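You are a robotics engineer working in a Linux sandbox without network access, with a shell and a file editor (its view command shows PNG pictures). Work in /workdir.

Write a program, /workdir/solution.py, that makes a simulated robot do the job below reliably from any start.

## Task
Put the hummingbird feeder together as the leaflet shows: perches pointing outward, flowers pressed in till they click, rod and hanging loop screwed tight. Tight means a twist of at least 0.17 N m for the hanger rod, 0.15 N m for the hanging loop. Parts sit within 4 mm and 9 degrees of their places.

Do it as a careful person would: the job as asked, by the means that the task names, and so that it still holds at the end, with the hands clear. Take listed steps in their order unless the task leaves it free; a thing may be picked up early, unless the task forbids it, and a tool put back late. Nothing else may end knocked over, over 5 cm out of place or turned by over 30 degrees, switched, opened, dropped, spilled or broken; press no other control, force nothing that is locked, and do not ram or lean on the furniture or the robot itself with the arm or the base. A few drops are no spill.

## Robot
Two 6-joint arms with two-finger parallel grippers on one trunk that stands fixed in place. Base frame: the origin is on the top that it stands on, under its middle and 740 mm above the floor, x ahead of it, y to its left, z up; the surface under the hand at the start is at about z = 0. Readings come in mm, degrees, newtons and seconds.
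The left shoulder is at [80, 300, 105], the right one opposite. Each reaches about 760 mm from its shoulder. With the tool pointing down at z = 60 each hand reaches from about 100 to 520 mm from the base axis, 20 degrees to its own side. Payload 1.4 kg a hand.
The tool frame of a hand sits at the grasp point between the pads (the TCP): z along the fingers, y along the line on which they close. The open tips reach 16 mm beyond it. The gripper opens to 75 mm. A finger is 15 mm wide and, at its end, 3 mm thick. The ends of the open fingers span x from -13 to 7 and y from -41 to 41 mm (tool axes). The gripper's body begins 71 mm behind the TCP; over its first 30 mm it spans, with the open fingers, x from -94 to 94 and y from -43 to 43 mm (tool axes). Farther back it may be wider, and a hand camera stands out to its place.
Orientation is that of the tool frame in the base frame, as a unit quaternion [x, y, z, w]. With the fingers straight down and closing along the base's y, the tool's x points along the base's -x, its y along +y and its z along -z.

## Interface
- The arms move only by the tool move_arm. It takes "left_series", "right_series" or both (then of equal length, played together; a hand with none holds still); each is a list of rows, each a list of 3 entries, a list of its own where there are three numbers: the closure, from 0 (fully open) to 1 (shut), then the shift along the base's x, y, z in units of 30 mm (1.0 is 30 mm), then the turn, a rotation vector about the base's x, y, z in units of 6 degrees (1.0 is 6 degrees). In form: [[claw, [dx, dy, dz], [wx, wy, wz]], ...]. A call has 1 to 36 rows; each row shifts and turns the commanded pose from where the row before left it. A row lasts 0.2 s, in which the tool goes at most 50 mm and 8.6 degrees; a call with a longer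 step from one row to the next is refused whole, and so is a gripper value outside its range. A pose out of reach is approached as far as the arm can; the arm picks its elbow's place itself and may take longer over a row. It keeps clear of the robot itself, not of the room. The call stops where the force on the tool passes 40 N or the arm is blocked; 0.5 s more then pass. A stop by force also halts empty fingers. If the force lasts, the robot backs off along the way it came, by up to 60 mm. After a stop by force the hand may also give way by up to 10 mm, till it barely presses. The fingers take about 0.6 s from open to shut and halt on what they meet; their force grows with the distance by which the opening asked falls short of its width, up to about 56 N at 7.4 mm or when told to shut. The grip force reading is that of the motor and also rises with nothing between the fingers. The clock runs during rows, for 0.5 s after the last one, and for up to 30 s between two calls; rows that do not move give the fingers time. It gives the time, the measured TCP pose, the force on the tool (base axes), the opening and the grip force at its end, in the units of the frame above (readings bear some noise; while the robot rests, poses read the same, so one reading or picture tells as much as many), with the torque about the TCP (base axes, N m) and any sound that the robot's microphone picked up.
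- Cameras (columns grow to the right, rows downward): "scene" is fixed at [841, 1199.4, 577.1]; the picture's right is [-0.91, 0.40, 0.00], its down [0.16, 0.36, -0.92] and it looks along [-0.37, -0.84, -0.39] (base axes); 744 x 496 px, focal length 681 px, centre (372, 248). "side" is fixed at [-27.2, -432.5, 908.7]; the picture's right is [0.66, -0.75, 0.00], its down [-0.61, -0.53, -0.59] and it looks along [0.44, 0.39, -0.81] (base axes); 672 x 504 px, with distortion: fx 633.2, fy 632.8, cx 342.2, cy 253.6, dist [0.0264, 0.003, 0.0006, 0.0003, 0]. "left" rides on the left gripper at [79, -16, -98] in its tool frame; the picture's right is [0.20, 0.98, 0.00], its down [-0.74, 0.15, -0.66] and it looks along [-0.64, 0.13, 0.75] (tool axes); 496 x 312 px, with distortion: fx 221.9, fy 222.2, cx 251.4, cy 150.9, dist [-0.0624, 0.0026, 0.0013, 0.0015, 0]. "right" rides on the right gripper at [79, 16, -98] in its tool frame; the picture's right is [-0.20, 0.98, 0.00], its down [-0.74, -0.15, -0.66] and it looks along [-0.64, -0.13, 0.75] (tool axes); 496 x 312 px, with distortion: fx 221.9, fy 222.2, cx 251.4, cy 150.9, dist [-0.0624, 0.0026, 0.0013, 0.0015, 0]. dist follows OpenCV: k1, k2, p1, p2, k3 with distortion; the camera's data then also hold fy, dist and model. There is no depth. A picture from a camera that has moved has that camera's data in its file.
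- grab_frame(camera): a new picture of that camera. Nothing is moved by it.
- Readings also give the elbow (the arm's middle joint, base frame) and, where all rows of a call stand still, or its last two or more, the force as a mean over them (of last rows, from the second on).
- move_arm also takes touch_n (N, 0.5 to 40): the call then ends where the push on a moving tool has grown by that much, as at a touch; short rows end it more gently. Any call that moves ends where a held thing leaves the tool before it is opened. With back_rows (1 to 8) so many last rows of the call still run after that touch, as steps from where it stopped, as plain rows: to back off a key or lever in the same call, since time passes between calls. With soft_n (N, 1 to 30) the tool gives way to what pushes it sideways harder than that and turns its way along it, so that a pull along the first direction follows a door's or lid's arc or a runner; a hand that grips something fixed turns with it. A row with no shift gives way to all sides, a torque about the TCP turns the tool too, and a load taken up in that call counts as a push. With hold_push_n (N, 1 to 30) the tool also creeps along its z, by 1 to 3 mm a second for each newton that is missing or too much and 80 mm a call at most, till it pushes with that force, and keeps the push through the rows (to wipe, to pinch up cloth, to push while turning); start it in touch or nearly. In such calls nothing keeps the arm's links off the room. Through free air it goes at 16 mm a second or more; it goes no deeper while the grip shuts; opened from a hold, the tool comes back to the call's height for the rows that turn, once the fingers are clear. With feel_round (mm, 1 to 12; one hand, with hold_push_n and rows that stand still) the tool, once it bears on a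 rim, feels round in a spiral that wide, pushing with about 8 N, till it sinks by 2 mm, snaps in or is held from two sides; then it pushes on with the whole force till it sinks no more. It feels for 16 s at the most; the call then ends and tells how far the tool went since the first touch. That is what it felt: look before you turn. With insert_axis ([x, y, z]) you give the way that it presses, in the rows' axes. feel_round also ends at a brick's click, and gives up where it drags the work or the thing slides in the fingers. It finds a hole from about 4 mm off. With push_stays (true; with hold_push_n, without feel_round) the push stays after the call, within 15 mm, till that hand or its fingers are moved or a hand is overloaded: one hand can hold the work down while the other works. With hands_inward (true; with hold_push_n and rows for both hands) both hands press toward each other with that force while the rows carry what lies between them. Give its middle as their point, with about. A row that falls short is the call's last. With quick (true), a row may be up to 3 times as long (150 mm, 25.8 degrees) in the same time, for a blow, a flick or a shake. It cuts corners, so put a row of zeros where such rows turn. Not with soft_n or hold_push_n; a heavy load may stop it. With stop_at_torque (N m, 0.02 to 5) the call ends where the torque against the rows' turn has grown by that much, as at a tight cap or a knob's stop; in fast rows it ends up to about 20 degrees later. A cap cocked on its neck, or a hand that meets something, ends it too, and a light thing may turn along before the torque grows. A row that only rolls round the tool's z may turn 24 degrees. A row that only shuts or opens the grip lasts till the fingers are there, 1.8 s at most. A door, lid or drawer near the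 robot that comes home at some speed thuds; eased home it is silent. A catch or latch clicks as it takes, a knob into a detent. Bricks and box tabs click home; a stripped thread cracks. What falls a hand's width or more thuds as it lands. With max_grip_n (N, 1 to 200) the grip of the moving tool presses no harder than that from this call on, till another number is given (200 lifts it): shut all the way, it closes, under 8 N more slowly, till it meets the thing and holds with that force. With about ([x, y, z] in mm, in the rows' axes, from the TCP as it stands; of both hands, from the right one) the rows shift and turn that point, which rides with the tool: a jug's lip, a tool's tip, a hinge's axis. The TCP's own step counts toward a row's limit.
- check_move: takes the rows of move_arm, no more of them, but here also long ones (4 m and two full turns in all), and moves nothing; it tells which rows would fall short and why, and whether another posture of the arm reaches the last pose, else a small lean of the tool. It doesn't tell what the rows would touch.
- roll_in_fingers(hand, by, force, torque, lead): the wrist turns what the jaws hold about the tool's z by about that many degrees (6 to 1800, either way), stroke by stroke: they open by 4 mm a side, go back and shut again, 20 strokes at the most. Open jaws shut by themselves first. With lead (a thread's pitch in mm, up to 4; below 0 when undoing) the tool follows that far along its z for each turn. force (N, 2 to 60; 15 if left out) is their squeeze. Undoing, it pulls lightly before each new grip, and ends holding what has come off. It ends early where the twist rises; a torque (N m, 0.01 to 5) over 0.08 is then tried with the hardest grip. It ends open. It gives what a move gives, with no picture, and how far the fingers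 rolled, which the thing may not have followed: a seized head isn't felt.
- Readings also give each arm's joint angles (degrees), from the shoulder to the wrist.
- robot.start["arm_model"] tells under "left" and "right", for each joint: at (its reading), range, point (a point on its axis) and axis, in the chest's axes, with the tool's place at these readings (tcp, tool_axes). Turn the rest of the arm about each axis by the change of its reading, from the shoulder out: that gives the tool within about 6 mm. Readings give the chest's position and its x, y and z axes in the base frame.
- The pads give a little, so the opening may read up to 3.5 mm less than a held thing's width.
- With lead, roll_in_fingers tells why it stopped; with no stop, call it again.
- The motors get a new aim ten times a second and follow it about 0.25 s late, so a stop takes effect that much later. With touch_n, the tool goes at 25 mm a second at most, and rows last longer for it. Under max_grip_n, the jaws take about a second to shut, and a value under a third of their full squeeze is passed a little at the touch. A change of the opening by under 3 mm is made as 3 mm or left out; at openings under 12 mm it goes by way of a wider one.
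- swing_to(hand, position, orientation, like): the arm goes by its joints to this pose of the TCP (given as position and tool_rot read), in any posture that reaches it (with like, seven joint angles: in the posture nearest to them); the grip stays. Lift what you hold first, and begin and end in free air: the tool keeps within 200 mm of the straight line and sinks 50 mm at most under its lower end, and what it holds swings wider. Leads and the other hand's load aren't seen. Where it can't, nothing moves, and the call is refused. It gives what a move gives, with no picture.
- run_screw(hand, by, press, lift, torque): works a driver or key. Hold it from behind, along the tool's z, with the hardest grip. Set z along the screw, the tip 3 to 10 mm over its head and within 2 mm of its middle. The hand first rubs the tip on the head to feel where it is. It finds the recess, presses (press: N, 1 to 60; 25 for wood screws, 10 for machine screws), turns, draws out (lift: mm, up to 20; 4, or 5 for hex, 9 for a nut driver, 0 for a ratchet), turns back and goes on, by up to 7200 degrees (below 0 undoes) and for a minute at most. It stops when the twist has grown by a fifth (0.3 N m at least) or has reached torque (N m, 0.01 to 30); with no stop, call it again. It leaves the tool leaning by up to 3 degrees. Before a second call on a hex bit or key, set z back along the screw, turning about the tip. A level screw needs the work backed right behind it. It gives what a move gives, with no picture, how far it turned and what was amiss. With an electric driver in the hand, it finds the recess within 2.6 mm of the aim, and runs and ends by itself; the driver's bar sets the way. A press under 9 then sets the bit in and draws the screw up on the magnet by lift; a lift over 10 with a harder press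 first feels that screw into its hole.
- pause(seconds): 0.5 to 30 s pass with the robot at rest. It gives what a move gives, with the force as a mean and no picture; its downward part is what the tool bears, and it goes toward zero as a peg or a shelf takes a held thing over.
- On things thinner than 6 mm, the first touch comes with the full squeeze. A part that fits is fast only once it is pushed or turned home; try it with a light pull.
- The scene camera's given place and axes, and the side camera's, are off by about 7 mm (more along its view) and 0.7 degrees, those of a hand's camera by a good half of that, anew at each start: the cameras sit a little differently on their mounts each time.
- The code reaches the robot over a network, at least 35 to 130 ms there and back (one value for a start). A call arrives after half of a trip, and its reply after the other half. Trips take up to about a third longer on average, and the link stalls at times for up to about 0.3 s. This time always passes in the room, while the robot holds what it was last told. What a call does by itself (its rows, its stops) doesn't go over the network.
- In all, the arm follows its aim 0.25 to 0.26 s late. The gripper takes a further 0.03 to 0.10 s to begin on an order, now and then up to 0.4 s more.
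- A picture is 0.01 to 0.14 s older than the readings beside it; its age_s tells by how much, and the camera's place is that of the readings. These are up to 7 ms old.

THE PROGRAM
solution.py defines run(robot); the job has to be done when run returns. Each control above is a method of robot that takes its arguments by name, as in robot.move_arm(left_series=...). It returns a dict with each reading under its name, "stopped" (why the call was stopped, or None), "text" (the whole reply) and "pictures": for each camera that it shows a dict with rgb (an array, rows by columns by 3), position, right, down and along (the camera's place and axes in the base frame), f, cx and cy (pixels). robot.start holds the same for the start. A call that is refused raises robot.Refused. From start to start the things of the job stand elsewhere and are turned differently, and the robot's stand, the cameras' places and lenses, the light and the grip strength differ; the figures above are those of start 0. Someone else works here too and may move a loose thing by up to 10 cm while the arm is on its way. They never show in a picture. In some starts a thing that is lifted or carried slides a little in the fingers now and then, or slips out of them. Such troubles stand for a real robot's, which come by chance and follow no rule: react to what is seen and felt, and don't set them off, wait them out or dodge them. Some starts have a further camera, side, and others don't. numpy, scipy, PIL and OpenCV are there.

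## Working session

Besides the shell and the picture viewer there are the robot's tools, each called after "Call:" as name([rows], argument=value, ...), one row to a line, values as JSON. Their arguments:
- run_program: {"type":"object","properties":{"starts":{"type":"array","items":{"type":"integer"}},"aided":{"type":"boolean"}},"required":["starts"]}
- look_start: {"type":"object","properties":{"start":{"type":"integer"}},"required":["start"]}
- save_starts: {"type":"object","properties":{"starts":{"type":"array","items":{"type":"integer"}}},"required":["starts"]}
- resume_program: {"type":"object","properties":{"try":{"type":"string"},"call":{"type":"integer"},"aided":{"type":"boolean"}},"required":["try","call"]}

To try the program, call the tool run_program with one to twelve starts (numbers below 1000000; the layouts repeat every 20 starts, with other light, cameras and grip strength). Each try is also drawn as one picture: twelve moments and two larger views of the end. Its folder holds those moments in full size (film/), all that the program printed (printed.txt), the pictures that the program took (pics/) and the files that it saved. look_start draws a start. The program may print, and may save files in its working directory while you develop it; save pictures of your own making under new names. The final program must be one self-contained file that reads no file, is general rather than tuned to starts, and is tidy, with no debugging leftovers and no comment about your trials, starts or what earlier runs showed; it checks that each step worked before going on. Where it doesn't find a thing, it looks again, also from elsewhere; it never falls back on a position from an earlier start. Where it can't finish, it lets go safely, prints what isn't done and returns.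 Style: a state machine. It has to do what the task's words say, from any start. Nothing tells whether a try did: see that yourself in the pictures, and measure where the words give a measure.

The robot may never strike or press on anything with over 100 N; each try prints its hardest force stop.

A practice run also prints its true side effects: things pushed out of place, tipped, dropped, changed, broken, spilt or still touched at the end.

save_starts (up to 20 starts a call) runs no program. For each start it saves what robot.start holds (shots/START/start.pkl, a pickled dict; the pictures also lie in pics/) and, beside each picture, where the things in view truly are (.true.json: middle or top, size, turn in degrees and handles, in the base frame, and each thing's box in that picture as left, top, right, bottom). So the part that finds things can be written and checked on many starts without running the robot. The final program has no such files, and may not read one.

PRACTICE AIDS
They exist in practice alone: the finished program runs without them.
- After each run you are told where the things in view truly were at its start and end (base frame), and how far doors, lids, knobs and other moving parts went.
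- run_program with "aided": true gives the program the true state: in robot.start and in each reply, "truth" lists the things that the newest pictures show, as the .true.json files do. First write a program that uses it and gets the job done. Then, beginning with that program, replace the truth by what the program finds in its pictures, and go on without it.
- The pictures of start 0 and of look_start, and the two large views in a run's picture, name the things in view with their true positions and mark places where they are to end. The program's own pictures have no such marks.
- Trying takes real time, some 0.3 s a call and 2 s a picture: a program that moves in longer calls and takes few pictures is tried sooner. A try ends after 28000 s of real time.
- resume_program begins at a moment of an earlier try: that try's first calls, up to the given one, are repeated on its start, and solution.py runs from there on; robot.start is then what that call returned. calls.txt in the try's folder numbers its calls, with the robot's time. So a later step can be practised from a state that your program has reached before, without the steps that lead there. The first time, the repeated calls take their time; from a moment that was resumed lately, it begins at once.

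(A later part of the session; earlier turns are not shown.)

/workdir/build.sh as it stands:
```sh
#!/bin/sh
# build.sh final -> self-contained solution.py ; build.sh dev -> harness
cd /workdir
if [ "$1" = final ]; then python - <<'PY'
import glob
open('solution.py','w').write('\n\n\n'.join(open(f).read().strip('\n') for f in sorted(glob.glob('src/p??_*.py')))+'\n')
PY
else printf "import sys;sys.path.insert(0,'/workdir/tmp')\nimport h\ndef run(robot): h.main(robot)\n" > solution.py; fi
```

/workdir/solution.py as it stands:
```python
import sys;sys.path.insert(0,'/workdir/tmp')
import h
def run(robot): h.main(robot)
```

```bash
cd /workdir; ./build.sh final; python - <<'E'
import ast,re,collections
s=open('solution.py').read();t=ast.parse(s)
names=collections.Counter(re.findall(r'[A-Za-z_][A-Za-z_0-9]*',s))
for n in ast.walk(t):
    if isinstance(n,(ast.FunctionDef,ast.ClassDef)) and names[n.name]<2: print('def',n.name)
    if isinstance(n,ast.Name) and isinstance(n.ctx,ast.Store) and names[n.id]<2: print('var',n.id)
    if isinstance(n,ast.Attribute) and isinstance(n.ctx,ast.Store) and len(re.findall(r'\.'+n.attr+r'\b',s))<2: print('attr',n.attr)
    if isinstance(n,(ast.Import,ast.ImportFrom)):
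        for a in n.names:
            if names[(a.asname or a.name).split('.')[0]]<2: print('imp',a.name)
# unused locals / args
for f in ast.walk(t):
    if isinstance(f,ast.FunctionDef):
        st={n.id for n in ast.walk(f) if isinstance(n,ast.Name) and isinstance(n.ctx,ast.Store)}|{a.arg for a in f.args.args}
        ld={n.id for n in ast.walk(f) if isinstance(n,ast.Name) and isinstance(n.ctx,ast.Load)}
        u=st-ld-{'_','self'}
        if u: print('local',f.name,u)
print(len(s.splitlines()),max(map(len,s.splitlines())),sum(len(l)>140 for l in s.splitlines()))
E
./build.sh dev; cat src/p00_head.py src/p10_mesh.py src/p60_calib.py
```

```text
def __add__
def on_level
var X_AXIS
attr edge
attr t
attr reply
2652 155 23
"""Assembles the hummingbird feeder with two soft arms and their hand cameras."""
import contextlib
import copy
import itertools

import cv2
import numpy as np
from scipy.optimize import least_squares
from scipy.spatial import cKDTree
from scipy.spatial.transform import Rotation

cv2.setNumThreads(1)

# ---------------------------------------------------------------- rigid motions
DEG = np.pi / 180
X_AXIS, Y_AXIS, UP = np.eye(3)
DOWNWARD = np.diag([-1.0, 1.0, -1.0])


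def rx(a):
    c, s = np.cos(a), np.sin(a)
    return np.array([[1, 0, 0], [0, c, -s], [0, s, c]])


def ry(a):
    c, s = np.cos(a), np.sin(a)
    return np.array([[c, 0, s], [0, 1, 0], [-s, 0, c]])


def rz(a):
    c, s = np.cos(a), np.sin(a)
    return np.array([[c, -s, 0], [s, c, 0], [0, 0, 1]])


def rotation(vector):
    return cv2.Rodrigues(np.asarray(vector, float))[0]


def rotvec(R):
    return Rotation.from_matrix(R).as_rotvec()


def pose(R=None, p=(0, 0, 0)):
    T = np.eye(4)
    if R is not None:
        T[:3, :3] = R
    T[:3, 3] = p
    return T


def shift(x=0.0, y=0.0, z=0.0):
    return pose(None, (x, y, z))


def inv(T):
    return pose(T[:3, :3].T, -T[:3, :3].T @ T[:3, 3])


def apply(T, points):
    return np.asarray(points, float) @ T[:3, :3].T + T[:3, 3]


def moved(T, by):
    return pose(T[:3, :3], T[:3, 3] + by)


def turned(T, R, about):
    return pose(R @ T[:3, :3], about + R @ (T[:3, 3] - about))


def norm(v):
    return float(np.linalg.norm(v))


def unit(v):
    v = np.asarray(v, float)
    return v / (np.linalg.norm(v, axis=-1, keepdims=True) + 1e-12)


def angle_between(a, b):
    return float(np.arccos(np.clip(unit(a) @ unit(b), -1, 1)))


def align(a, b):
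    """The least rotation that takes direction a to direction b."""
    axis = np.cross(a, b)
    if norm(axis) < 1e-9:
        axis = np.cross(a, (0.3, 0.5, 0.8))
    return rotation(unit(axis) * angle_between(a, b))


def gap(A, B):
    """Distance (mm) and angle (degrees) between two poses."""
    cosine = (np.trace(A[:3, :3].T @ B[:3, :3]) - 1) / 2
    return norm(A[:3, 3] - B[:3, 3]), float(np.arccos(np.clip(cosine, -1, 1)) / DEG)


def blend(A, B, t):
    R = rotation(t * rotvec(B[:3, :3] @ A[:3, :3].T)) @ A[:3, :3]
    return pose(R, A[:3, 3] + t * (B[:3, 3] - A[:3, 3]))


def wrap(a, period=2 * np.pi):
    return (a + period / 2) % period - period / 2


def heading(v):
    return float(np.arctan2(v[1], v[0]))


def sigmoid(x):
    return 1 / (1 + np.exp(-np.clip(x, -30, 30)))


# ---------------------------------------------------------------- meshes
GREEN, RED, YELLOW, ORANGE, BRASS, COPPER, BLACK, WOOD, PAPER, HOLE, FINGER, NOTHING = range(12)


class Mesh:
    """Closed triangle surfaces with a material for each face."""

    def __init__(self, V, F, material):
        self.V, self.F, self.material = V, F, material
        self.N = unit(np.cross(V[F[:, 1]] - V[F[:, 0]], V[F[:, 2]] - V[F[:, 0]]))
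        self._edges = None

    def __add__(self, other):
        return Mesh(np.vstack([self.V, other.V]), np.vstack([self.F, other.F + len(self.V)]),
                    np.concatenate([self.material, other.material]))

    def at(self, T):
        return Mesh(apply(T, self.V), self.F, self.material)

    def edges(self):
        """Vertex pairs, the two faces of each, and whether it is sharp and convex."""
        if self._edges is None:
            half = np.vstack([self.F[:, [0, 1]], self.F[:, [1, 2]], self.F[:, [2, 0]]])
            face = np.tile(np.arange(len(self.F)), 3)
            order = np.argsort(half.min(1) * len(self.V) + half.max(1), kind="stable")
            E, f1, f2 = half[order[::2]], face[order[::2]], face[order[1::2]]
            bend = (self.N[f1] * self.N[f2]).sum(1)
            convex = (np.cross(self.N[f1], self.N[f2]) * (self.V[E[:, 1]] - self.V[E[:, 0]])).sum(1) > 0
            keep = bend < 0.99999
            self._edges = E[keep], f1[keep], f2[keep], bend[keep] < 0.75, convex[keep]
        return self._edges


def union(meshes):
    return sum(meshes[1:], meshes[0])


def loft(rings, material, closed=False):
    """The solid through rings of equally many points that run anticlockwise, lowest first."""
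    n, m = len(rings[0]), len(rings)
    i, j = np.arange(n), (np.arange(n) + 1) % n
    V, F = list(rings), []
    for k in range(m if closed else m - 1):
        a, b = k * n, (k + 1) % m * n
        F += [np.c_[a + i, a + j, b + j], np.c_[a + i, b + j, b + i]]
    if not closed:
        V += [rings[0].mean(0)[None], rings[-1].mean(0)[None]]
        F += [np.c_[j, i, 0 * i + m * n], np.c_[(m - 1) * n + i, (m - 1) * n + j, 0 * i + m * n + 1]]
    F = np.vstack(F)
    return Mesh(np.vstack(V), F, np.full(len(F), material))


def circle(r, z, n=24):
    a = np.arange(n) * 2 * np.pi / n
    r = r * (1 + (np.pi / n) ** 2 / 3)
    return np.c_[r * np.cos(a), r * np.sin(a), np.full(n, float(z))]


def square(side, z, n=24):
    ring = circle(1, z, n)
    ring[:, :2] *= side / 2 / np.abs(ring[:, :2]).max(1, keepdims=True)
    return ring


def rect(x0, x1, y0, y1, z):
    return np.array([[x0, y0, z], [x1, y0, z], [x1, y1, z], [x0, y1, z]], float)


def box(x0, x1, y0, y1, z0, z1, material):
    return loft([rect(x0, x1, y0, y1, z0), rect(x0, x1, y0, y1, z1)], material)


def lathe(profile, material, n=24, closed=False):
    return loft([circle(r, z, n) for r, z in profile], material, closed)


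def fourfold(mesh):
    return union([mesh.at(pose(rz(k * np.pi / 2))) for k in range(4)])


def cast(V, F, rays):
    """Face and depth at which rays from the origin meet a mesh; face -1 where they miss."""
    A, B, C = V[F[:, 0]], V[F[:, 1]], V[F[:, 2]]
    planes = np.stack([np.cross(B, C), np.cross(C, A), np.cross(A, B)])
    volume = (planes[0] * A).sum(1)
    flat = V[:, :2] / np.maximum(V[:, 2:], 1.0)
    near = (flat[F].max(1) >= rays[:, :2].min(0)) & (flat[F].min(1) <= rays[:, :2].max(0))
    front = np.flatnonzero((volume < -1e-6) & near.all(1))
    if not len(front):
        return np.full(len(rays), -1), np.full(len(rays), np.inf)
    planes = (planes[:, front] / volume[front, None]).astype(np.float32)
    a, b, c = (rays.astype(np.float32) @ p.T for p in planes)
    nearness = (a + b + c) * (np.minimum(np.minimum(a, b), c) >= -1e-7)
    best = nearness.argmax(1)
    nearness = nearness[np.arange(len(rays)), best]
    return np.where(nearness > 0, front[best], -1), 1 / np.maximum(nearness, 1e-9)


# ---------------------------------------------------------------- calibration
def vantages(world, arm, point, near, far, count=500, room=25.0, steepest=55, seed=0):
    """Postures, drawn at random, from which the hand's camera sees a point between the open fingers."""
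    random = np.random.default_rng(seed)
    lean, toward, roll = random.uniform(0, 1, (3, count)) * [[steepest * DEG], [2 * np.pi], [2 * np.pi]]
    tools = spins(2, toward) @ spins(1, lean) @ spins(2, roll) @ pose(DOWNWARD)
    seen = np.c_[random.uniform(-0.12, 0.12, count), random.uniform(-0.38, -0.25, count), np.ones(count)]
    seen = apply(arm.mount, seen * random.uniform(near, far, (count, 1)))
    tools[:, :3, 3] = point - np.einsum("nij,nj->ni", tools[:, :3, :3], seen)
    eyes = (tools @ arm.mount)[:, :3, 3]
    Q = arm.reach(tools)
    Q = Q[(arm.room(Q) > 6) & (np.abs(Q[:, 4]) < 62 * DEG) & (unit(eyes - point)[:, 2] > 0.5)]
    return Q[world.clearance(arm, Q, arm.balls()) >= room] if len(Q) else Q


def finger_shadow(arm):
    """The pixels of a hand's camera that its own open gripper covers, with a margin."""
    view = View(arm.robot.start["pictures"][arm.name], stated_mount(arm.side))
    return view, cv2.dilate(view.silhouette(gripper_mesh(WIDEST)), np.ones((17, 17), np.uint8)) > 0


def lookouts(world, arm, spots, count, seed=0):
    """High postures from which the hand's camera gets several good looks at each of some spots."""
    random = np.random.default_rng(seed)
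    Q = random.uniform(np.array([-75, -40, 25, 20, -70, -112]) * DEG, np.array([75, 60, 120, 82, 70, 112]) * DEG, (12000, 6))
    cameras = arm.tools(Q) @ arm.mount
    Q = Q[(cameras[:, 2, 2] < -0.72) & (np.abs(cameras[:, 2, 3] - 340) < 110) & (arm.room(Q) > 5)][:500]
    Q = Q[world.clearance(arm, Q, arm.balls()) >= 35]
    view, shadow = finger_shadow(arm)
    quality = []
    for camera in arm.tools(Q) @ arm.mount:
        P = apply(inv(camera), spots)
        pixels, sight = view.pixels(P), spots - camera[:3, 3]
        seen = view.inside(pixels, 18) & (P[:, 2] > 0.6 * np.linalg.norm(P, axis=1))
        seen[seen] = ~shadow[tuple(pixels[seen, ::-1].astype(int).T)]
        quality.append(seen * np.minimum(330 / np.linalg.norm(P, axis=1), 1) ** 2 * np.clip(-2.5 * unit(sight)[:, 2] - 0.8, 0, 1))
    chosen, wanted = [], np.ones(len(spots))
    while len(chosen) < min(count, len(Q)):
        apart = np.min([np.linalg.norm(Q - q, axis=1) for q in chosen] + [np.ones(len(Q))], 0)
        best = int(np.argmax(quality @ wanted * apart))
        chosen.append(Q[best])
        wanted = wanted * (1 - 0.7 * quality[best])
    return tour(arm.q, chosen)


def tour(start, postures):
    """Postures in a handy order."""
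    order, left = [start], list(postures)
    while left:
        order.append(left.pop(int(np.abs((np.array(left) - order[-1]) * LEVERS).sum(1).argmin())))
    return order[1:]


def varied(Q, start, count):
    """Some of the postures, far apart from each other, in a handy order."""
    weights, chosen = np.array([1, 1, 1, 1.5, 1.5, 0.6]), [Q[np.linalg.norm(Q - Q.mean(0), axis=1).argmin()]]
    while len(chosen) < min(count, len(Q)):
        chosen.append(Q[np.linalg.norm((Q[:, None] - chosen) * weights, axis=2).min(1).argmax()])
    return tour(start, chosen)


def handy(arm, Q, point, count):
    """Some of the postures that see a point from different sides and are quickly reached one after the other."""
    sight, chosen, taken = unit((arm.tools(Q) @ arm.mount)[:, :3, 3] - point), [arm.q], np.zeros(len(Q))
    while len(chosen) <= min(count, len(Q)):
        best = int(np.argmin(np.abs((Q - chosen[-1]) * LEVERS).sum(1) + 600 * (1 - sight[:, 2]) + taken))
        chosen.append(Q[best])
        taken = taken + 2000 * np.exp(-(1 - sight @ sight[best]) / 0.08)
    return chosen[1:]


def whitener(info, shift_mm, turn_deg):
    """Scales a pose's misfit by its uncertainty, with a floor for what the models leave out."""
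    return np.linalg.cholesky(np.linalg.inv(np.linalg.inv(info) + np.linalg.inv(spread(shift_mm, turn_deg)))).T


def fit_fingers(arm, views):
    """Where an arm's own open fingers lie in its pictures, in the frame of the stated camera mount."""
    mount, mesh = stated_mount(arm.side), finger_mesh(WIDEST)
    own = [copy.copy(view) for view in views if view.arm is arm and view.opening > WIDEST - 0.5][-6:]
    for view in own:
        view.T, view.blockers = mount, jaw_base_mesh(WIDEST).at(inv(mount))
    return fit(own, mesh, np.eye(4), spread(4, 0.35), reach=16, centre=mount[:3, 3])


class Sighting:
    """A level-standing thing as fitted in one view, in the frame of that view's camera."""

    def __init__(self, view, thing, found):
        self.arm, self.bent, self.thing = view.arm, view.bent, thing
        self.T = inv(view.T) @ found.T
        self.scale = whitener(found.info, 0.4, 0.12) @ np.kron(np.eye(2), view.T[:3, :3])


CALIBRATION_SPREAD = np.r_[4, 4, 4, np.array([0.3, 0.3, 0.3, 0.7, 0.5, 0.5, 2.5, 2.5, 2.5, 0.3, 0.6]) * DEG, 4, 4, 4]


def arm_model(side, x):
    """Base, joint offsets and camera mount for parameters in units of their usual spread."""
    mount_shift, mount_turn, offsets, lean, tcp_shift = np.split(x * CALIBRATION_SPREAD, [3, 6, 12, 14])
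    R, q = rx(lean[0]) @ ry(lean[1] - 0.8 * DEG), np.array([0, 25, 76, 79, 0, 0]) * DEG
    base = pose(R, forward(side, q)[:3, 3] + tcp_shift - R @ forward(side, q + offsets)[:3, 3])
    return base, offsets, shift(*mount_shift) @ stated_mount(side) @ pose(rotation(mount_turn))


def calibrate(arms, sightings, fingers):
    """Sets the arms' models and the things' poses so that all sightings agree. Returns each one's misfit."""
    things = list(dict.fromkeys(s.thing for s in sightings))
    size = len(CALIBRATION_SPREAD)
    order = [k for arm in arms for k, s in enumerate(sightings) if s.arm is arm]

    def placed(x):
        return {thing: pose(rz(turn * DEG + heading(thing.T[:3, 0])), (thing.T[0, 3] + dx, thing.T[1, 3] + dy, 0))
                for thing, (dx, dy, turn) in zip(things, x[size * len(arms):].reshape(-1, 3))}

    def misfits(x):
        poses, seen, own = placed(x), [], []
        for arm, values in zip(arms, np.split(x[:size * len(arms)], len(arms))):
            base, offsets, mount = arm_model(arm.side, values)
            mine = [s for s in sightings if s.arm is arm]
            cameras = base @ link_frames(arm.side, np.array([s.bent for s in mine]) + offsets)[-1] @ mount
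            expected, found = np.linalg.inv(cameras) @ [poses[s.thing] for s in mine], np.array([s.T for s in mine])
            shifts = [((a - b) @ np.r_[s.thing.kind.centre, 1])[:3] for a, b, s in zip(expected, found, mine)]
            turns = rotvec(expected[:, :3, :3] @ found[:, :3, :3].transpose(0, 2, 1))
            seen += [s.scale @ miss for s, miss in zip(mine, np.c_[shifts, turns])]
            stated = stated_mount(arm.side)
            own.append(whitener(fingers[arm].info, 0.4, 0.25) @ difference(stated @ inv(mount), fingers[arm].T, stated[:3, 3]))
        return np.array(seen + own)

    x = np.zeros(size * len(arms) + 3 * len(things))
    weights = np.r_[np.ones(size * len(arms)), np.full(3 * len(things), 0.02)]
    for tolerance in (30, 2.5):
        x = least_squares(lambda x: np.r_[misfits(x).ravel(), x * weights], x, loss="cauchy", f_scale=tolerance, ftol=1e-4, max_nfev=25).x
    result = np.linalg.norm(misfits(x), axis=1)[np.argsort(order)]
    for thing, T in placed(x).items():
        thing.T = T
    for arm, values in zip(arms, np.split(x[:size * len(arms)], len(arms))):
        arm.base, arm.offsets, arm.mount = arm_model(arm.side, values)
    return result
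```

Call:
run_program(starts=[201,202,204,206,208,209,210,211,212,213,214,215], aided=true)

```text
start 201: the program ran to its end; ended at 1783 s after 771 calls; force stops 0; side effects: none; picture: runs/059_start201/film.png
truly, at the start (base frame, mm): feeder basin middle [325.0, -72.0, 34.0], turned 67.0 degrees; feeder cover middle [203.0, -449.0, 10.0], turned -150.0 degrees; bird perch middle [228.0, 289.0, 6.0], turned -80.0 degrees; bird perch middle [274.0, 398.0, 6.0], turned 45.0 degrees; bird perch middle [522.0, 197.0, 6.0], turned 1.0 degrees; bird perch middle [163.0, 100.0, 6.0], turned -171.0 degrees; ant moat middle [451.0, -491.0, 10.0], turned 80.0 degrees; feeding flower middle [529.0, 104.0, 11.0], turned 122.0 degrees; feeding flower middle [305.0, 122.0, 10.0], turned 5.0 degrees; feeding flower middle [528.0, -77.0, 11.0], turned -158.0 degrees; feeding flower middle [433.0, 323.0, 10.0], turned 93.0 degrees; hanger rod middle [470.0, -310.0, 66.0], turned -90.0 degrees; hanging loop middle [235.0, -253.0, 8.0], turned -92.0 degrees; leaflet middle [666.0, -94.0, 133.0], turned -92.0 degrees
truly, at the end (base frame, mm): feeder basin middle [250.0, -27.0, 34.0], turned 96.0 degrees; feeder cover middle [250.0, -27.0, 44.0], turned -85.0 degrees; bird perch middle [350.0, -17.0, 24.0], turned 6.0 degrees; bird perch middle [150.0, -37.0, 24.0], turned -175.0 degrees; bird perch middle [240.0, 73.0, 24.0], turned 96.0 degrees; bird perch middle [260.0, -127.0, 24.0], turned -84.0 degrees; ant moat middle [250.0, -28.0, 139.0], turned 171.0 degrees; feeding flower middle [299.0, -23.0, 40.0], turned 119.0 degrees; feeding flower middle [245.0, 23.0, 40.0], turned 64.0 degrees; feeding flower middle [254.0, -77.0, 40.0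], turned -154.0 degrees; feeding flower middle [200.0, -31.0, 40.0], turned 16.0 degrees; hanger rod middle [250.0, -27.0, 107.0], turned -89.0 degrees; hanging loop middle [249.0, -27.0, 174.0], turned 179.0 degrees
grasp: the right arm was stopped: stopped in row 10 (right hand): the held thing left the tool; the commanded pose is now the measured one
perch 1 is on
perch 2 is on
perch 3 is on
perch 4 is on
cover 1 is on
flower 1 is on
flower 2 is on
flower 3 is on
flower 4 is on
rod 1 is on
rod is tight, at about 0.40 N m
moat 1 is on
loop 1 is on
loop is tight, at about 0.43 N m
the feeder is together

start 202: the simulator could not run this start; take another

start 204: the simulator could not run this start; take another

start 206: the simulator could not run this start; take another

start 208: the program ran to its end; ended at 1976 s after 863 calls; force stops 0; side effects: none; picture: runs/059_start208/film.png
truly, at the start (base frame, mm): feeder basin middle [312.0, 68.0, 34.0], turned -101.0 degrees; feeder cover middle [224.0, -230.0, 10.0], turned 126.0 degrees; bird perch middle [454.0, 269.0, 12.0], turned 91.0 degrees; bird perch middle [291.0, 238.0, 6.0], turned -132.0 degrees; bird perch middle [503.0, 353.0, 6.0], turned 143.0 degrees; bird perch middle [530.0, 527.0, 6.0], turned 15.0 degrees; ant moat middle [427.0, -197.0, 17.0], turned -11.0 degrees; feeding flower middle [357.0, 573.0, 11.0], turned 13.0 degrees; feeding flower middle [474.0, 413.0, 11.0], turned -131.0 degrees; feeding flower middle [499.0, 123.0, 11.0], turned -33.0 degrees; feeding flower middle [247.0, 432.0, 11.0], turned 10.0 degrees; hanger rod middle [470.0, -110.0, 66.0], turned -90.0 degrees; hanging loop middle [464.0, -294.0, 8.0], turned 105.0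 degrees
truly, at the end (base frame, mm): feeder basin middle [257.0, 16.0, 34.0], turned -147.0 degrees; feeder cover middle [257.0, 15.0, 44.0], turned -146.0 degrees; bird perch middle [203.0, 100.0, 24.0], turned 123.0 degrees; bird perch middle [173.0, -38.0, 24.0], turned -147.0 degrees; bird perch middle [342.0, 69.0, 24.0], turned 33.0 degrees; bird perch middle [312.0, -69.0, 24.0], turned -57.0 degrees; ant moat middle [258.0, 16.0, 139.0], turned 39.0 degrees; feeding flower middle [299.0, 43.0, 40.0], turned -28.0 degrees; feeding flower middle [216.0, -13.0, 40.0], turned -168.0 degrees; feeding flower middle [285.0, -27.0, 40.0], turned -69.0 degrees; feeding flower middle [230.0, 57.0, 40.0], turned -26.0 degrees; hanger rod middle [257.0, 16.0, 107.0], turned -88.0 degrees; hanging loop middle [257.0, 16.0, 174.0], turned -179.0 degrees
perch 1 is on
perch 2 is on
perch 3 is on
perch 4 is on
cover 1 is on
flower 1 is on
flower 2 is on
flower 3 is on
enter: the flower is not seen well in the fingers
flower 4 is on
rod 1 is on
rod is tight, at about 0.44 N m
approach: the moat is not as it was seen
moat 1 is on
loop 1 is on
loop is tight, at about 0.42 N m
the feeder is together

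start 209: the program ran to its end; ended at 2146 s after 945 calls; force stops 0; side effects: none; picture: runs/059_start209/film.png
truly, at the start (base frame, mm): feeder basin middle [377.0, 90.0, 34.0], turned 89.0 degrees; feeder cover middle [173.0, -69.0, 10.0], turned -95.0 degrees; bird perch middle [373.0, 220.0, 6.0], turned -90.0 degrees; bird perch middle [504.0, 294.0, 6.0], turned 101.0 degrees; bird perch middle [249.0, 360.0, 6.0], turned 50.0 degrees; bird perch middle [416.0, 610.0, 6.0], turned -6.0 degrees; ant moat middle [436.0, -209.0, 19.0], turned 89.0 degrees; feeding flower middle [266.0, 508.0, 11.0], turned 95.0 degrees; feeding flower middle [511.0, 481.0, 11.0], turned 64.0 degrees; feeding flower middle [513.0, 408.0, 11.0], turned -173.0 degrees; feeding flower middle [308.0, 237.0, 11.0], turned -174.0 degrees; hanger rod middle [470.0, -110.0, 66.0], turned -90.0 degrees; hanging loop middle [518.0, -240.0, 8.0], turned -114.0 degrees
truly, at the end (base frame, mm): feeder basin middle [320.0, 21.0, 34.0], turned 74.0 degrees; feeder cover middle [319.0, 21.0, 44.0], turned -106.0 degrees; bird perch middle [292.0, -75.0, 24.0], turned -106.0 degrees; bird perch middle [348.0, 118.0, 24.0], turned 74.0 degrees; bird perch middle [417.0, -6.0, 24.0], turned -16.0 degrees; bird perch middle [224.0, 49.0, 24.0], turned 164.0 degrees; ant moat middle [320.0, 21.0, 139.0], turned 20.0 degrees; feeding flower middle [333.0, 69.0, 40.0], turned 55.0 degrees; feeding flower middle [368.0, 7.0, 40.0], turned 41.0 degrees; feeding flower middle [306.0, -27.0, 40.0], turned 126.0 degrees; feeding flower middle [271.0, 35.0, 40.0], turned -172.0 degrees; hanger rod middle [320.0, 21.0, 107.0], turned -107.0 degrees; hanging loop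 middle [319.0, 21.0, 174.0], turned 178.0 degrees
perch 1 is on
perch 2 is on
perch 3 is on
perch 4 is on
cover 1 is on
flower 1 is on
flower 2 is on
flower 3 is on
flower 4 is on
rod 1 is on
rod is tight, at about 0.43 N m
approach: the moat is not as it was seen
moat 1 is on
grasp: the right arm was stopped: stopped in row 8 (right hand): the held thing left the tool; the commanded pose is now the measured one
loop 1 is on
loop is tight, at about 0.39 N m
the feeder is together

start 210: the program ran to its end; ended at 1897 s after 870 calls; force stops 0; side effects: none; picture: runs/059_start210/film.png
truly, at the start (base frame, mm): feeder basin middle [400.0, 0.0, 34.0], turned -90.0 degrees; feeder cover middle [266.0, -252.0, 10.0], turned -28.0 degrees; bird perch middle [424.0, 482.0, 6.0], turned -80.0 degrees; bird perch middle [298.0, 140.0, 6.0], turned -153.0 degrees; bird perch middle [148.0, 24.0, 6.0], turned 132.0 degrees; bird perch middle [235.0, -107.0, 6.0], turned 165.0 degrees; ant moat middle [540.0, -313.0, 10.0], turned -147.0 degrees; feeding flower middle [435.0, 421.0, 10.0], turned 77.0 degrees; feeding flower middle [477.0, 146.0, 11.0], turned 59.0 degrees; feeding flower middle [500.0, 214.0, 11.0], turned 106.0 degrees; feeding flower middle [527.0, 53.0, 11.0], turned 16.0 degrees; hanger rod middle [470.0, -210.0, 66.0], turned -90.0 degrees; hanging loop middle [421.0, -408.0, 8.0], turned 174.0 degrees; leaflet middle [672.0, -31.0, 133.0], turned -90.0 degrees
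truly, at the end (base frame, mm): feeder basin middle [271.0, 10.0, 34.0], turned -62.0 degrees; feeder cover middle [271.0, 10.0, 44.0], turned 29.0 degrees; bird perch middle [318.0, -78.0, 24.0], turned -62.0 degrees; bird perch middle [359.0, 57.0, 24.0], turned 28.0 degrees; bird perch middle [182.0, -38.0, 24.0], turned -152.0 degrees; bird perch middle [223.0, 98.0, 24.0], turned 118.0 degrees; ant moat middle [272.0, 10.0, 139.0], turned -119.0 degrees; feeding flower middle [315.0, 35.0, 40.0], turned 23.0 degrees; feeding flower middle [227.0, -14.0, 40.0], turned 57.0 degrees; feeding flower middle [247.0, 54.0, 40.0], turned 57.0 degrees; feeding flower middle [295.0, -33.0, 40.0], turned 15.0 degrees; hanger rod middle [271.0, 10.0, 107.0], turned -97.0 degrees; hanging loop middle [270.0, 10.0, 174.0], turned 138.0 degrees
perch 1 is on
perch 2 is on
perch 3 is on
perch 4 is on
cover 1 is on
flower 1 is on
flower 2 is on
flower 3 is on
flower 4 is on
rod 1 is on
rod is tight, at about 0.51 N m
moat 1 is on
loop 1 is on
loop is tight, at about 0.43 N m
the feeder is together

start 211: the program ran to its end; ended at 2585 s after 1149 calls; force stops 0; side effects: none; picture: runs/059_start211/film.png
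truly, at the start (base frame, mm): feeder basin middle [291.0, -22.0, 34.0], turned 92.0 degrees; feeder cover middle [244.0, -241.0, 10.0], turned -83.0 degrees; bird perch middle [442.0, 220.0, 6.0], turned -63.0 degrees; bird perch middle [162.0, 115.0, 6.0], turned -81.0 degrees; bird perch middle [527.0, 326.0, 6.0], turned 79.0 degrees; bird perch middle [160.0, 299.0, 6.0], turned 98.0 degrees; ant moat middle [393.0, -447.0, 10.0], turned 80.0 degrees; feeding flower middle [363.0, 419.0, 11.0], turned -165.0 degrees; feeding flower middle [383.0, 374.0, 10.0], turned 164.0 degrees; feeding flower middle [264.0, 338.0, 10.0], turned 81.0 degrees; feeding flower middle [240.0, 153.0, 11.0], turned 47.0 degrees; hanger rod middle [420.0, -260.0, 66.0], turned -90.0 degrees; hanging loop middle [449.0, -321.0, 14.0], turned -33.0 degrees; leaflet middle [588.0, 52.0, 133.0], turned -88.0 degrees
truly, at the end (base frame, mm): feeder basin middle [291.0, -28.0, 34.0], turned 80.0 degrees; feeder cover middle [290.0, -28.0, 44.0], turned -100.0 degrees; bird perch middle [390.0, -46.0, 24.0], turned -10.0 degrees; bird perch middle [273.0, -127.0, 24.0], turned -100.0 degrees; bird perch middle [309.0, 71.0, 24.0], turned 80.0 degrees; bird perch middle [192.0, -10.0, 24.0], turned 170.0 degrees; ant moat middle [291.0, -29.0, 139.0], turned 109.0 degrees; feeding flower middle [241.0, -19.0, 40.0], turned 146.0 degrees; feeding flower middle [282.0, -78.0, 40.0], turned 70.0 degrees; feeding flower middle [340.0, -37.0, 40.0], turned 137.0 degrees; feeding flower middle [299.0, 21.0, 40.0], turned 30.0 degrees; hanger rod middle [291.0, -28.0, 107.0], turned -100.0 degrees; hanging loop middle [291.0, -28.0, 174.0], turned -48.0 degrees
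perch 1 is on
perch 2 is on
choose_part: there is no way to take the perch
lay_down: no free way for the left arm
perch 3 is on
choose_part: there is no way to take the perch
approach: the perch is not as it was seen
choose_part: there is no way to take the perch
perch 4 is on
cover 1 is on
flower 1 is on
flower 2 is on
flower 3 is on
flower 4 is on
rod 1 is on
take_thread: the right arm was stopped: right hand out of reach, approached as far as the arm can
rod is tight, at about 0.48 N m
moat 1 is on
push_home: the loop is not seen well in the fingers
loop 1 is on
loop is tight, at about 0.43 N m
the feeder is together

start 212: the simulator could not run this start; take another

start 213: the program ran to its end; ended at 2124 s after 890 calls; force stops 0; side effects: none; picture: runs/059_start213/film.png
truly, at the start (base frame, mm): feeder basin middle [355.0, -206.0, 34.0], turned -101.0 degrees; feeder cover middle [197.0, -427.0, 10.0], turned 100.0 degrees; bird perch middle [532.0, 156.0, 6.0], turned 4.0 degrees; bird perch middle [527.0, 30.0, 6.0], turned -54.0 degrees; bird perch middle [271.0, 34.0, 6.0], turned -21.0 degrees; bird perch middle [262.0, 134.0, 6.0], turned -54.0 degrees; ant moat middle [450.0, -551.0, 22.0], turned 25.0 degrees; feeding flower middle [347.0, -44.0, 11.0], turned 148.0 degrees; feeding flower middle [429.0, -58.0, 11.0], turned 8.0 degrees; feeding flower middle [388.0, 265.0, 11.0], turned -63.0 degrees; feeding flower middle [396.0, 232.0, 10.0], turned 6.0 degrees; hanger rod middle [470.0, -410.0, 66.0], turned -90.0 degrees; hanging loop middle [550.0, -475.0, 8.0], turned -171.0 degrees
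truly, at the end (base frame, mm): feeder basin middle [192.0, -72.0, 34.0], turned -86.0 degrees; feeder cover middle [192.0, -72.0, 44.0], turned 93.0 degrees; bird perch middle [198.0, -172.0, 24.0], turned -86.0 degrees; bird perch middle [92.0, -78.0, 24.0], turned -176.0 degrees; bird perch middle [186.0, 28.0, 24.0], turned 94.0 degrees; bird perch middle [292.0, -65.0, 24.0], turned 4.0 degrees; ant moat middle [192.0, -72.0, 139.0], turned 62.0 degrees; feeding flower middle [142.0, -75.0, 40.0], turned 147.0 degrees; feeding flower middle [242.0, -69.0, 40.0], turned 18.0 degrees; feeding flower middle [189.0, -22.0, 40.0], turned -69.0 degrees; feeding flower middle [195.0, -122.0, 40.0], turned -27.0 degrees; hanger rod middle [192.0, -72.0, 107.0], turned -53.0 degrees; hanging loop middle [192.0, -72.0, 174.0], turned -176.0 degrees
perch 1 is on
perch 2 is on
perch 3 is on
perch 4 is on
cover 1 is on
flower 1 is on
flower 2 is on
flower 3 is on
approach: the flower is not as it was seen
flower 4 is on
rod 1 is on
rod is tight, at about 0.43 N m
moat 1 is on
grasp: the loop is not as it was seen
loop 1 is on
screw: the right arm was stopped: stopped in row 1 (right hand): the held thing left the tool; the commanded pose is now the measured one
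take_thread: the feeder is not where it was
take_thread: the feeder is not where it was
screw: the right arm was stopped: stopped in row 2 (right hand): the held thing left the tool; the commanded pose is now the measured one
take_thread: the feeder is not where it was
loop is tight, at about 0.42 N m
the feeder is together

start 214: the program ran to its end; ended at 1654 s after 713 calls; force stops 0; side effects: none; picture: runs/059_start214/film.png
truly, at the start (base frame, mm): feeder basin middle [413.0, 6.0, 34.0], turned 6.0 degrees; feeder cover middle [260.0, -279.0, 10.0], turned -33.0 degrees; bird perch middle [556.0, 315.0, 6.0], turned -152.0 degrees; bird perch middle [581.0, 441.0, 6.0], turned -107.0 degrees; bird perch middle [281.0, 146.0, 6.0], turned -85.0 degrees; bird perch middle [266.0, -53.0, 6.0], turned 75.0 degrees; ant moat middle [506.0, -355.0, 10.0], turned -163.0 degrees; feeding flower middle [498.0, 278.0, 11.0], turned 167.0 degrees; feeding flower middle [293.0, 242.0, 11.0], turned 116.0 degrees; feeding flower middle [432.0, 465.0, 11.0], turned -155.0 degrees; feeding flower middle [339.0, 187.0, 11.0], turned 17.0 degrees; hanger rod middle [470.0, -160.0, 66.0], turned -90.0 degrees; hanging loop middle [430.0, -293.0, 7.0], turned -9.0 degrees; leaflet middle [639.0, -13.0, 133.0], turned -92.0 degrees
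truly, at the end (base frame, mm): feeder basin middle [211.0, 48.0, 34.0], turned -11.0 degrees; feeder cover middle [211.0, 48.0, 44.0], turned -12.0 degrees; bird perch middle [112.0, 67.0, 24.0], turned 169.0 degrees; bird perch middle [309.0, 29.0, 24.0], turned -11.0 degrees; bird perch middle [192.0, -50.0, 24.0], turned -101.0 degrees; bird perch middle [230.0, 147.0, 24.0], turned 79.0 degrees; ant moat middle [211.0, 48.0, 139.0], turned -110.0 degrees; feeding flower middle [259.0, 38.0, 40.0], turned 116.0 degrees; feeding flower middle [221.0, 97.0, 40.0], turned 115.0 degrees; feeding flower middle [200.0, -1.0, 40.0], turned 129.0 degrees; feeding flower middle [162.0, 58.0, 40.0], turned 18.0 degrees; hanger rod middle [211.0, 48.0, 107.0], turned -78.0 degrees; hanging loop middle [211.0, 48.0, 174.0], turned -64.0 degrees
perch 1 is on
perch 2 is on
perch 3 is on
lay_down: the left arm was stopped: stopped in row 14 (left hand): the held thing left the tool; the commanded pose is now the measured one
perch 4 is on
cover 1 is on
flower 1 is on
flower 2 is on
flower 3 is on
flower 4 is on
rod 1 is on
rod is tight, at about 0.43 N m
moat 1 is on
loop 1 is on
screw: the left arm was stopped: stopped in row 1 (left hand): the held thing left the tool; the commanded pose is now the measured one
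loop is tight, at about 0.40 N m
the feeder is together

start 215: the simulator could not run this start; take another
```

```bash
cd /workdir; python tmp/brief.py 059_start211 059_start213 059_start214 | cut -c1-520; free -m
```

```text
== 059_start211

71 basin l lay w14 c2.7 t15/15:
71 perch r mount w13.3 c2.7 t29/7: Lhh[10.6] p3=3.6
100 perch l mount w13.3 c5.6 t1/38: Lh[14.1]~8.9 p3=4.2 !!(there is no way to take the perch @127) R S S
163 perch l lay w13.3 c10.5 t44/44: !!(no free way for the left arm @176) R S
197 perch r mount w13.3 c2.7 t28/7: Lhh[10.7] p3=1.6 !!(there is no way to take the perch @226) R S
239 perch l lay w13.3 c7.4 t14/14: !!(the perch is not as it was seen @239) R S
255 perch l lay w13.3 c11.4 t14/14: !!(there is no way to take the perch @258) R S
271 perch l lay w13.3 c7.4 t15/14: S
297 perch r mount w13.3 c2.2 t21/15: Lhhh[15.8]h[15.1]~8.9 p3=0.8
343 cover r mount w33.5 c1.1 t14/14: Lhhh[12.3] p3=2.0
372 flower l mount w30 c1.4 t7/7: Lhh[4.8] p3=0.5 p9=-0.4 <snap> p16=-1.3
398 flower l mount w30 c1.4 t7/7: Lhh[3.8] p3=1.9 p9=1.6 <snap> p16=1.3
427 flower l mount w30 c2.2 t12/30: Lhh[5.7] p3=2.3 p9=2.5 p16=3.3h <snap> P10
472 flower l mount w30 c2.3 t9/38: Lhh[4.0] p3=4.1 p9=4.3 p16=5.5~4.9~5.0h <snap> P10
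519 rod r mount w5.5 c1.7 t22/22: Lh[1.5] p3=1.6 Tss|s|s| -19:-0.02 -23:0.06 -30:0.06 -36:0.06 -42:0.08 -48:0.05 -54:0.04 {rod-basin 72 loop-rod 163 basin 92} T !!(the right arm was stopped: right hand out of reach, approached as far as the arm can @579) R Tssssss|s|s| -23:-0.03 -28:0.00 -35:0.02 -40:0.08 -47:0.04 -52:0.02 -58:0.04 {rod-basin 123 loop-rod 113 basin 91} Tss|s|s| -23:-0.04 -29:0.03 -35:0.04 -41:0.08 -47:0.05 -52:0.06 -58:0.03 {rod-basin 27 loop-rod 215 basin 85} Tss|s|s| -24:-0.02 -29:0.03 -35:0.07 -
873 moat r mount w49.4 c1.9 t22/22: LWhh[30.9]hhh[27.0] p3=-0.2
928 loop r lay w32.4 c15.5 t34/46: S
957 loop r mount w19.7 c3.7 t29/29: LWhhh[10.6]hhh[1.7] p3=2.1 !!(the loop is not seen well in the fingers @1016) R S
1042 loop r mount w19.7 c3.8 t30/29: LWhh[-0.8] p3=-0.3 Tssssss| T -10:-0.09 -14:0.04 -19:0.25 -24:0.33 -31:0.35 -37:0.35 -42:0.45 -48:0.49 {rod-basin 180 loop-rod 52 basin 80} I end call 1149 t 2585 cpu 161 wall 4617 mem 439
== 059_start213
 S
78 basin r lay w14 c7.6 t14/14:
100 perch r mount w13.3 c2.9 t30/7: Lh[10.2] p3=3.8
124 perch r mount w13.3 c3.3 t14/22: Lh[9.9] p3=5.0
146 perch l lay w13.3 c5.5 t22/22: S
172 perch r mount w13.3 c2.2 t22/14: Lh[9.4] p3=0.5
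195 perch l lay w13.3 c7.3 t29/29: S
222 perch r mount w13.3 c2.2 t21/14: Lhh[11.0] p3=2.6
252 cover r mount w33.5 c1.0 t7/7: Lhhh[11.0] p3=2.1
280 flower l mount w30 c1.3 t7/7: Lh[5.3] p3=0.4 p9=0.1 <snap> p16=-0.4
308 flower r mount w30 c1.4 t7/7: Lh[3.5] p3=2.4 p9=2.1 <snap> p16=1.6
335 flower r mount w30 c1.9 t7/7: Lh[3.5] p3=1.8 <snap> p9=1.1
361 flower l lay w30 c5.1 t16/29: S
388 flower r mount w30 c1.5 t7/8: !!(the flower is not as it was seen @388) R S
405 flower l lay w8 c52.0 t37/51: S
432 flower l lay w30 c17.4 t29/53:
436 flower l lay w30 c16.9 t34/53:
439 flower l lay w30 c33.6 t15/22: S
465 flower l mount w30 c4.3 t17/22:
468 flower l lay w30 c5.0 t13/30: S
494 flower r mount w30 c1.5 t7/8: Lhh[4.4] p3=1.2 p9=1.0 <snap> p16=0.1
524 rod r mount w5.5 c2.2 t22/22: Lh[2.0] p3=0.8 Tsssssssssssssssssssss| 35:-0.04 31:0.05 27:0.31 21:0.36 16:0.44 10:0.49 {rod-basin 44 loop-rod 231 basin -86}
667 moat r mount w49.4 c2.4 t22/22: LWhh[24.7] p3=-0.9
704 loop r mount w19.7 c7.9 t42/59: !!(the loop is not as it was seen @708) R S
726 loop r mount w19.7 c11.9 t42/59: LWh[6.9]h[2.6] p3=2.1 Tss| !!(the right arm was stopped: stopped in row 1 (right hand): the held thing left the tool; th @777) R T !!(the feeder is not where it was @784) R FF T !!(the feeder is not where it was @797) R FF Tsss| !!(the right arm was stopped: stopped in row 2 (right hand): the held thing left the tool; th @820) R T !!(the feeder is not where it was @827) R FF Tssss| T 42:-0.03 38:0.02 33:0.27 27:0.29 21:0.38 15:0.38 10:0.45 4:0.48 {rod-basin 33 loop-rod 237 basin
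== 059_start214

71 basin l lay w14 c7.5 t22/22:
93 perch l mount w13.3 c2.3 t23/15: Lhhh[10.2] p3=3.9
123 perch l mount w13.3 c2.4 t14/22: Lhh[11.2] p3=3.1
147 perch l mount w13.3 c2.7 t22/14: Lh[10.5] p3=1.1
169 perch l lay w13.3 c9.3 t35/26: !!(the left arm was stopped: stopped in row 14 (left hand): the held thing left the tool; the @180) R S
195 perch l lay w5.7 c17.9 t36/59: S
222 perch r mount w13.3 c2.4 t22/15: Lh[12.5] p3=2.1
243 cover r mount w33.5 c1.2 t14/14: Lh[11.7] p3=1.3
267 flower l mount w30 c1.2 t7/7: Lh[3.8] p3=1.0 p9=0.6 <snap> p16=-0.2
292 flower l mount w30 c1.2 t7/7: L Lh[3.7] p3=2.0 p9=2.1 <snap> p16=1.3
320 flower l mount w30 c1.6 t7/7: Lhh[2.9] p3=1.8 p9=1.6 <snap> p16=1.1
349 flower l mount w30 c6.5 t34/22:
352 flower l mount w30 c5.3 t28/22: Lh[2.8] p3=1.3 p9=1.3 p16=1.4h P10 <snap> P16
388 rod r mount w5.5 c2.2 t22/22: Lh[1.3] p3=1.9 Tssssssssssssssssssssss| 67:-0.05 62:0.02 57:0.32 51:0.49 {rod-basin 302 loop-rod 60 basin -11}
538 moat r mount w49.4 c2.1 t22/22: Lh[32.4]hhh[27.8] p3=5.4
577 loop r lay w5.1 c18.9 t29/53:
580 loop r lay w5.1 c53.4 t0/11: S
609 loop l mount w19.7 c6.9 t41/60: LWh[2.1] p3=0.9 Tsssss| !!(the left arm was stopped: stopped in row 1 (left hand): the held thing left the tool; the  @668) R Tsss| -34:-0.05 -39:0.02 -44:0.26 -50:0.32 -56:0.35 -62:0.40| {rod-basin 293 loop-rod 14 basin -11} I end call 713 t 1654 cpu 132 wall 3146 mem 441
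               total        used        free      shared  buff/cache   available
Mem:            3984         393        2734          13        1112        3591
Swap:              0           0           0
```

```bash
cd /workdir; python tmp/brief.py 059_start211 | grep "^519"; awk '/^take_thread call 7[5-9]/{f=1} f' runs/059_start213/log.txt | grep -v "press\|line err" | cut -c1-250 | head -90
```

```text
519 rod r mount w5.5 c1.7 t22/22: Lh[1.5] p3=1.6 Tss|s|s| -19:-0.02 -23:0.06 -30:0.06 -36:0.06 -42:0.08 -48:0.05 -54:0.04 {rod-basin 72 loop-rod 163 basin 92} T !!(the right arm was stopped: right hand out of reach, approached as far as the arm can @579) R Tssssss|s|s| -23:-0.03 -28:0.00 -35:0.02 -40:0.08 -47:0.04 -52:0.02 -58:0.04 {rod-basin 123 loop-rod 113 basin 91} Tss|s|s| -23:-0.04 -29:0.03 -35:0.04 -41:0.08 -47:0.05 -52:0.06 -58:0.03 {rod-basin 27 loop-rod 215 basin 85} Tss|s|s| -24:-0.02 -29:0.03 -35:0.07 -41:0.02 -47:0.07 -53:0.02 -59:0.05 {rod-basin 285 loop-rod 318 basin 84} Tsssssssssssssssssssssssssssss| 169:-0.02 165:-0.01 160:0.26 154:0.40 149:0.54 {rod-basin 191 loop-rod 53 basin 83}
take_thread call 766 t 1816
   grip 46 -> 46.8 g 0.1
    fit asm v[771] s 0.73 seen 578 d [ 0.5  2.  -2.2  1.  -0.1  2.9]
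screw call 772 t 1837
   grip 0 -> 5.2 g 14.1
   swing to 0 at -0 F [ 0.6 -2.3 -0.5] Mz 0.07 z 194.3 off [0.5 0.2] r lean 40
   grip 46 -> 45.6 g 0.0
   swing to 120 at 119 F [-2.2 -0.6 -1.7] Mz -0.02 z 193.3 off [ 0.4 -0.5] r lean 40
    fit asm v[777] s 0.89 seen 1031 d [-0.7 -1.1  0.5 -0.9  0.3 -2.4]
  truth [192.0, -72.0, 177.0] -180.0 0 mine [191.3 -71.  177.5] rod-basin 44 loop-rod 222 basin -86
screw call 777 t 1851
  STOP stopped in row 1 (right hand): the held thing left the tool; the commanded pose is now the measured  ([-1.8, -0.4, -1.8], [-0.02, -0.02, -0.01], [41.0, -7.0, 0.0, 98.7, 82.2, 50.7, -75.2])
  TROUBLE the right arm was stopped: stopped in row 1 (right hand): the held thing left the tool; the commanded pose is now the measured one
recover call 778 t 1854
   grip 17 -> 17.2 g 0.1
take_thread call 784 t 1863
   grip 46 -> 46.0 g 0.0
    fit asm v[787] s 0.41 seen 719 d [-0.   0.1  0.2  0.2 -0.  -0.7]
    fit asm v[787] s 0.42 seen 710 d [-0.3  0.6 -0.2  0.3  0.  -0.6]
  TROUBLE the feeder is not where it was
recover call 787 t 1866
find_feeder_again call 791 t 1872
    fit asm v[793] s 0.30 seen 1985 d [ 1.   8.8 -5.4 -1.2  1.2  3.9]
    fit asm v[793] s 0.32 seen 1971 d [ 1.   8.7 -5.5 -1.1  0.9  5. ]
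    fit asm v[793] s 0.69 seen 1857 d [ 1.   8.1 -5.2 -0.9  1.2 15.9]
    fit asm v[793] s 0.68 seen 1883 d [ 1.   8.1 -5.2 -0.8  1.2  1. ]
    fit asm v[793] s 0.67 seen 1922 d [  1.1   8.1  -5.2  -0.8   1.1 -14.1]
    fit asm v[793] s 0.32 seen 1786 d [ 2.   8.2 -5.1 -0.6  2.3 -6.7]
    fit asm v[797] s 0.31 seen 1696 d [ 5.3  3.1 -7.4 -1.6  0.4 -8.5]
    fit asm v[797] s 0.32 seen 1692 d [ 5.4  3.3 -7.5 -1.8  0.7  3.8]
    fit asm v[797] s 0.74 seen 1717 d [ 5.1  2.9 -7.  -2.   0.8 14.1]
    fit asm v[797] s 0.75 seen 1718 d [ 5.3  3.  -7.3 -1.9  0.8 -0.9]
    fit asm v[797] s 0.73 seen 1745 d [  5.1   3.   -7.   -1.7   0.9 -15.9]
    fit asm v[797] s 0.33 seen 1638 d [ 5.4  3.2 -7.5 -1.8  0.6 -5.4]
    fit asm v[795] s 0.30 seen 1755 d [ 6.3  3.5 -6.1 -1.1  0.4 -5.5]
    fit asm v[795] s 0.32 seen 1653 d [ 6.6  3.6 -6.4 -1.4  0.5  3.8]
    fit asm v[795] s 0.72 seen 1619 d [ 5.9  3.3 -5.7 -1.6  0.4 14.2]
    fit asm v[795] s 0.73 seen 1692 d [ 5.8  3.3 -5.3 -1.5  0.6 -0.9]
    fit asm v[795] s 0.76 seen 1678 d [  5.9   3.2  -5.3  -1.3   0.8 -15.8]
    fit asm v[795] s 0.33 seen 1609 d [ 6.5  3.6 -6.2 -1.3  0.4 -5.5]
    fit asm v[793, 797, 795] s 0.61 seen 5215 d [ 0.2  0.6 -2.9 -0.6 -0.  -0.2]
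take_thread call 797 t 1884
   grip 46 -> 46.0 g 0.1
    fit asm v[800] s 0.41 seen 693 d [-1.2 -1.   2.7  0.5  0.6 -0.6]
    fit asm v[800] s 0.47 seen 661 d [ 0.4 -1.7  0.1 -0.1  0.5 -1.5]
  TROUBLE the feeder is not where it was
recover call 800 t 1895
find_feeder_again call 804 t 1901
    fit asm v[806] s 0.26 seen 1700 d [ 2.6  7.7 -6.8 -1.6  0.7  2.2]
    fit asm v[806] s 0.31 seen 1598 d [ 2.6  8.1 -7.1 -1.8  0.6  5.7]
    fit asm v[806] s 0.79 seen 1634 d [ 2.6  7.7 -6.9 -1.9  0.8 16.1]
    fit asm v[806] s 0.80 seen 1647 d [ 2.6  7.7 -6.9 -1.7  0.8  1.1]
    fit asm v[806] s 0.81 seen 1636 d [  2.6   7.7  -6.9  -1.6   0.8 -13.9]
    fit asm v[806] s 0.30 seen 1645 d [ 2.3  7.4 -6.5 -1.5  0.6 -6.1]
    fit asm v[806] s 0.77 seen 1638 d [-0.6  1.1 -1.5 -0.7 -0.3 -0. ]
take_thread call 806 t 1905
   grip 46 -> 46.0 g 0.0
    fit asm v[809] s 0.46 seen 674 d [-1.3  0.6  0.5  0.8  0.3 -0.4]
    fit asm v[809] s 0.47 seen 724 d [ 0.   0.6 -1.1  0.5  0.  -1.1]
screw call 810 t 1915
   grip 0 -> 5.2 g 13.3
   swing to 0 at 0 F [ 0.7 -2.3 -0.4] Mz 0.07 z 195.2 off [ 0.4 -0.3] r lean 40
   grip 46 -> 45.6 g 0.0
   swing to 120 at 120 F [-1.8 -0.4 -1.7] Mz 0.01 z 193.8 off [-0.4 -0.2] r lean 40
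    fit asm v[815] s 0.84 seen 968 d [ 0.  -0.4  0.1 -0.2  0.2 -0.1]
  truth [193.0, -72.0, 176.0] 0.0 0 mine [191.3 -71.1 176.8] rod-basin 44 loop-rod 42 basin -86
screw call 815 t 1930
   grip 0 -> 5.2 g 14.1
   swing to 0 at -0 F [ 1.1 -2.3  0.2] Mz 0.04 z 195.2 off [1.6 0.1] r lean 40
   grip 46 -> 45.2 g 0.1
   swing to 120 at 120 F [-1.6 -0.4 -1.4] Mz -0.03 z 193.6 off [-0.6  0.1] r lean 40
    fit asm v[820] s 0.85 seen 968 d [ 0.1  0.4 -0.4  0.1 -0.1 -0.1]
  truth [192.0, -72.0, 176.0] -180.0 0 mine [191.3 -70.9 176. ] rod-basin 44 loop-rod 222 basin -86
screw call 820 t 1947
  STOP stopped in row 2 (right hand): the held thing left the tool; the commanded pose is now the measured  ([-1.7, -0.7, -1.2], [0.0, -0.04, -0.02], [41.3, -7.2, 0.0, 98.5, 82.2, 51.0, -75.1])
  TROUBLE the right arm was stopped: stopped in row 2 (right hand): the held thing left the tool; the commanded pose is now the measured one
recover call 821 t 1949
   grip 17 -> 17.2 g 0.0
take_thread call 827 t 1959
   grip 46 -> 46.2 g 0.1
    fit asm v[830] s 0.45 seen 731 d [ 0.4 -1.2  0.9  0.   0.3 -0.1]
    fit asm v[830] s 0.46 seen 663 d [ 0.3 -1.3  1.   0.1  0.6 -0.4]
  TROUBLE the feeder is not where it was
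recover call 830 t 1962
find_feeder_again call 834 t 1968
    fit asm v[838] s 0.28 seen 1849 d [ 2.9  6.  -7.9 -2.1  1.1  4.8]
    fit asm v[838] s 0.25 seen 1774 d [ 2.7  6.3 -8.2 -2.2  1.2 -3.2]
    fit asm v[838] s 0.67 seen 1755 d [ 3.3  4.3 -6.2 -2.1  1.6 16.5]
    fit asm v[838] s 0.70 seen 1821 d [ 3.4  4.3 -6.2 -1.9  1.8  1.6]
    fit asm v[838] s 0.70 seen 1822 d [  3.3   4.2  -6.   -1.6   1.8 -13.3]
```

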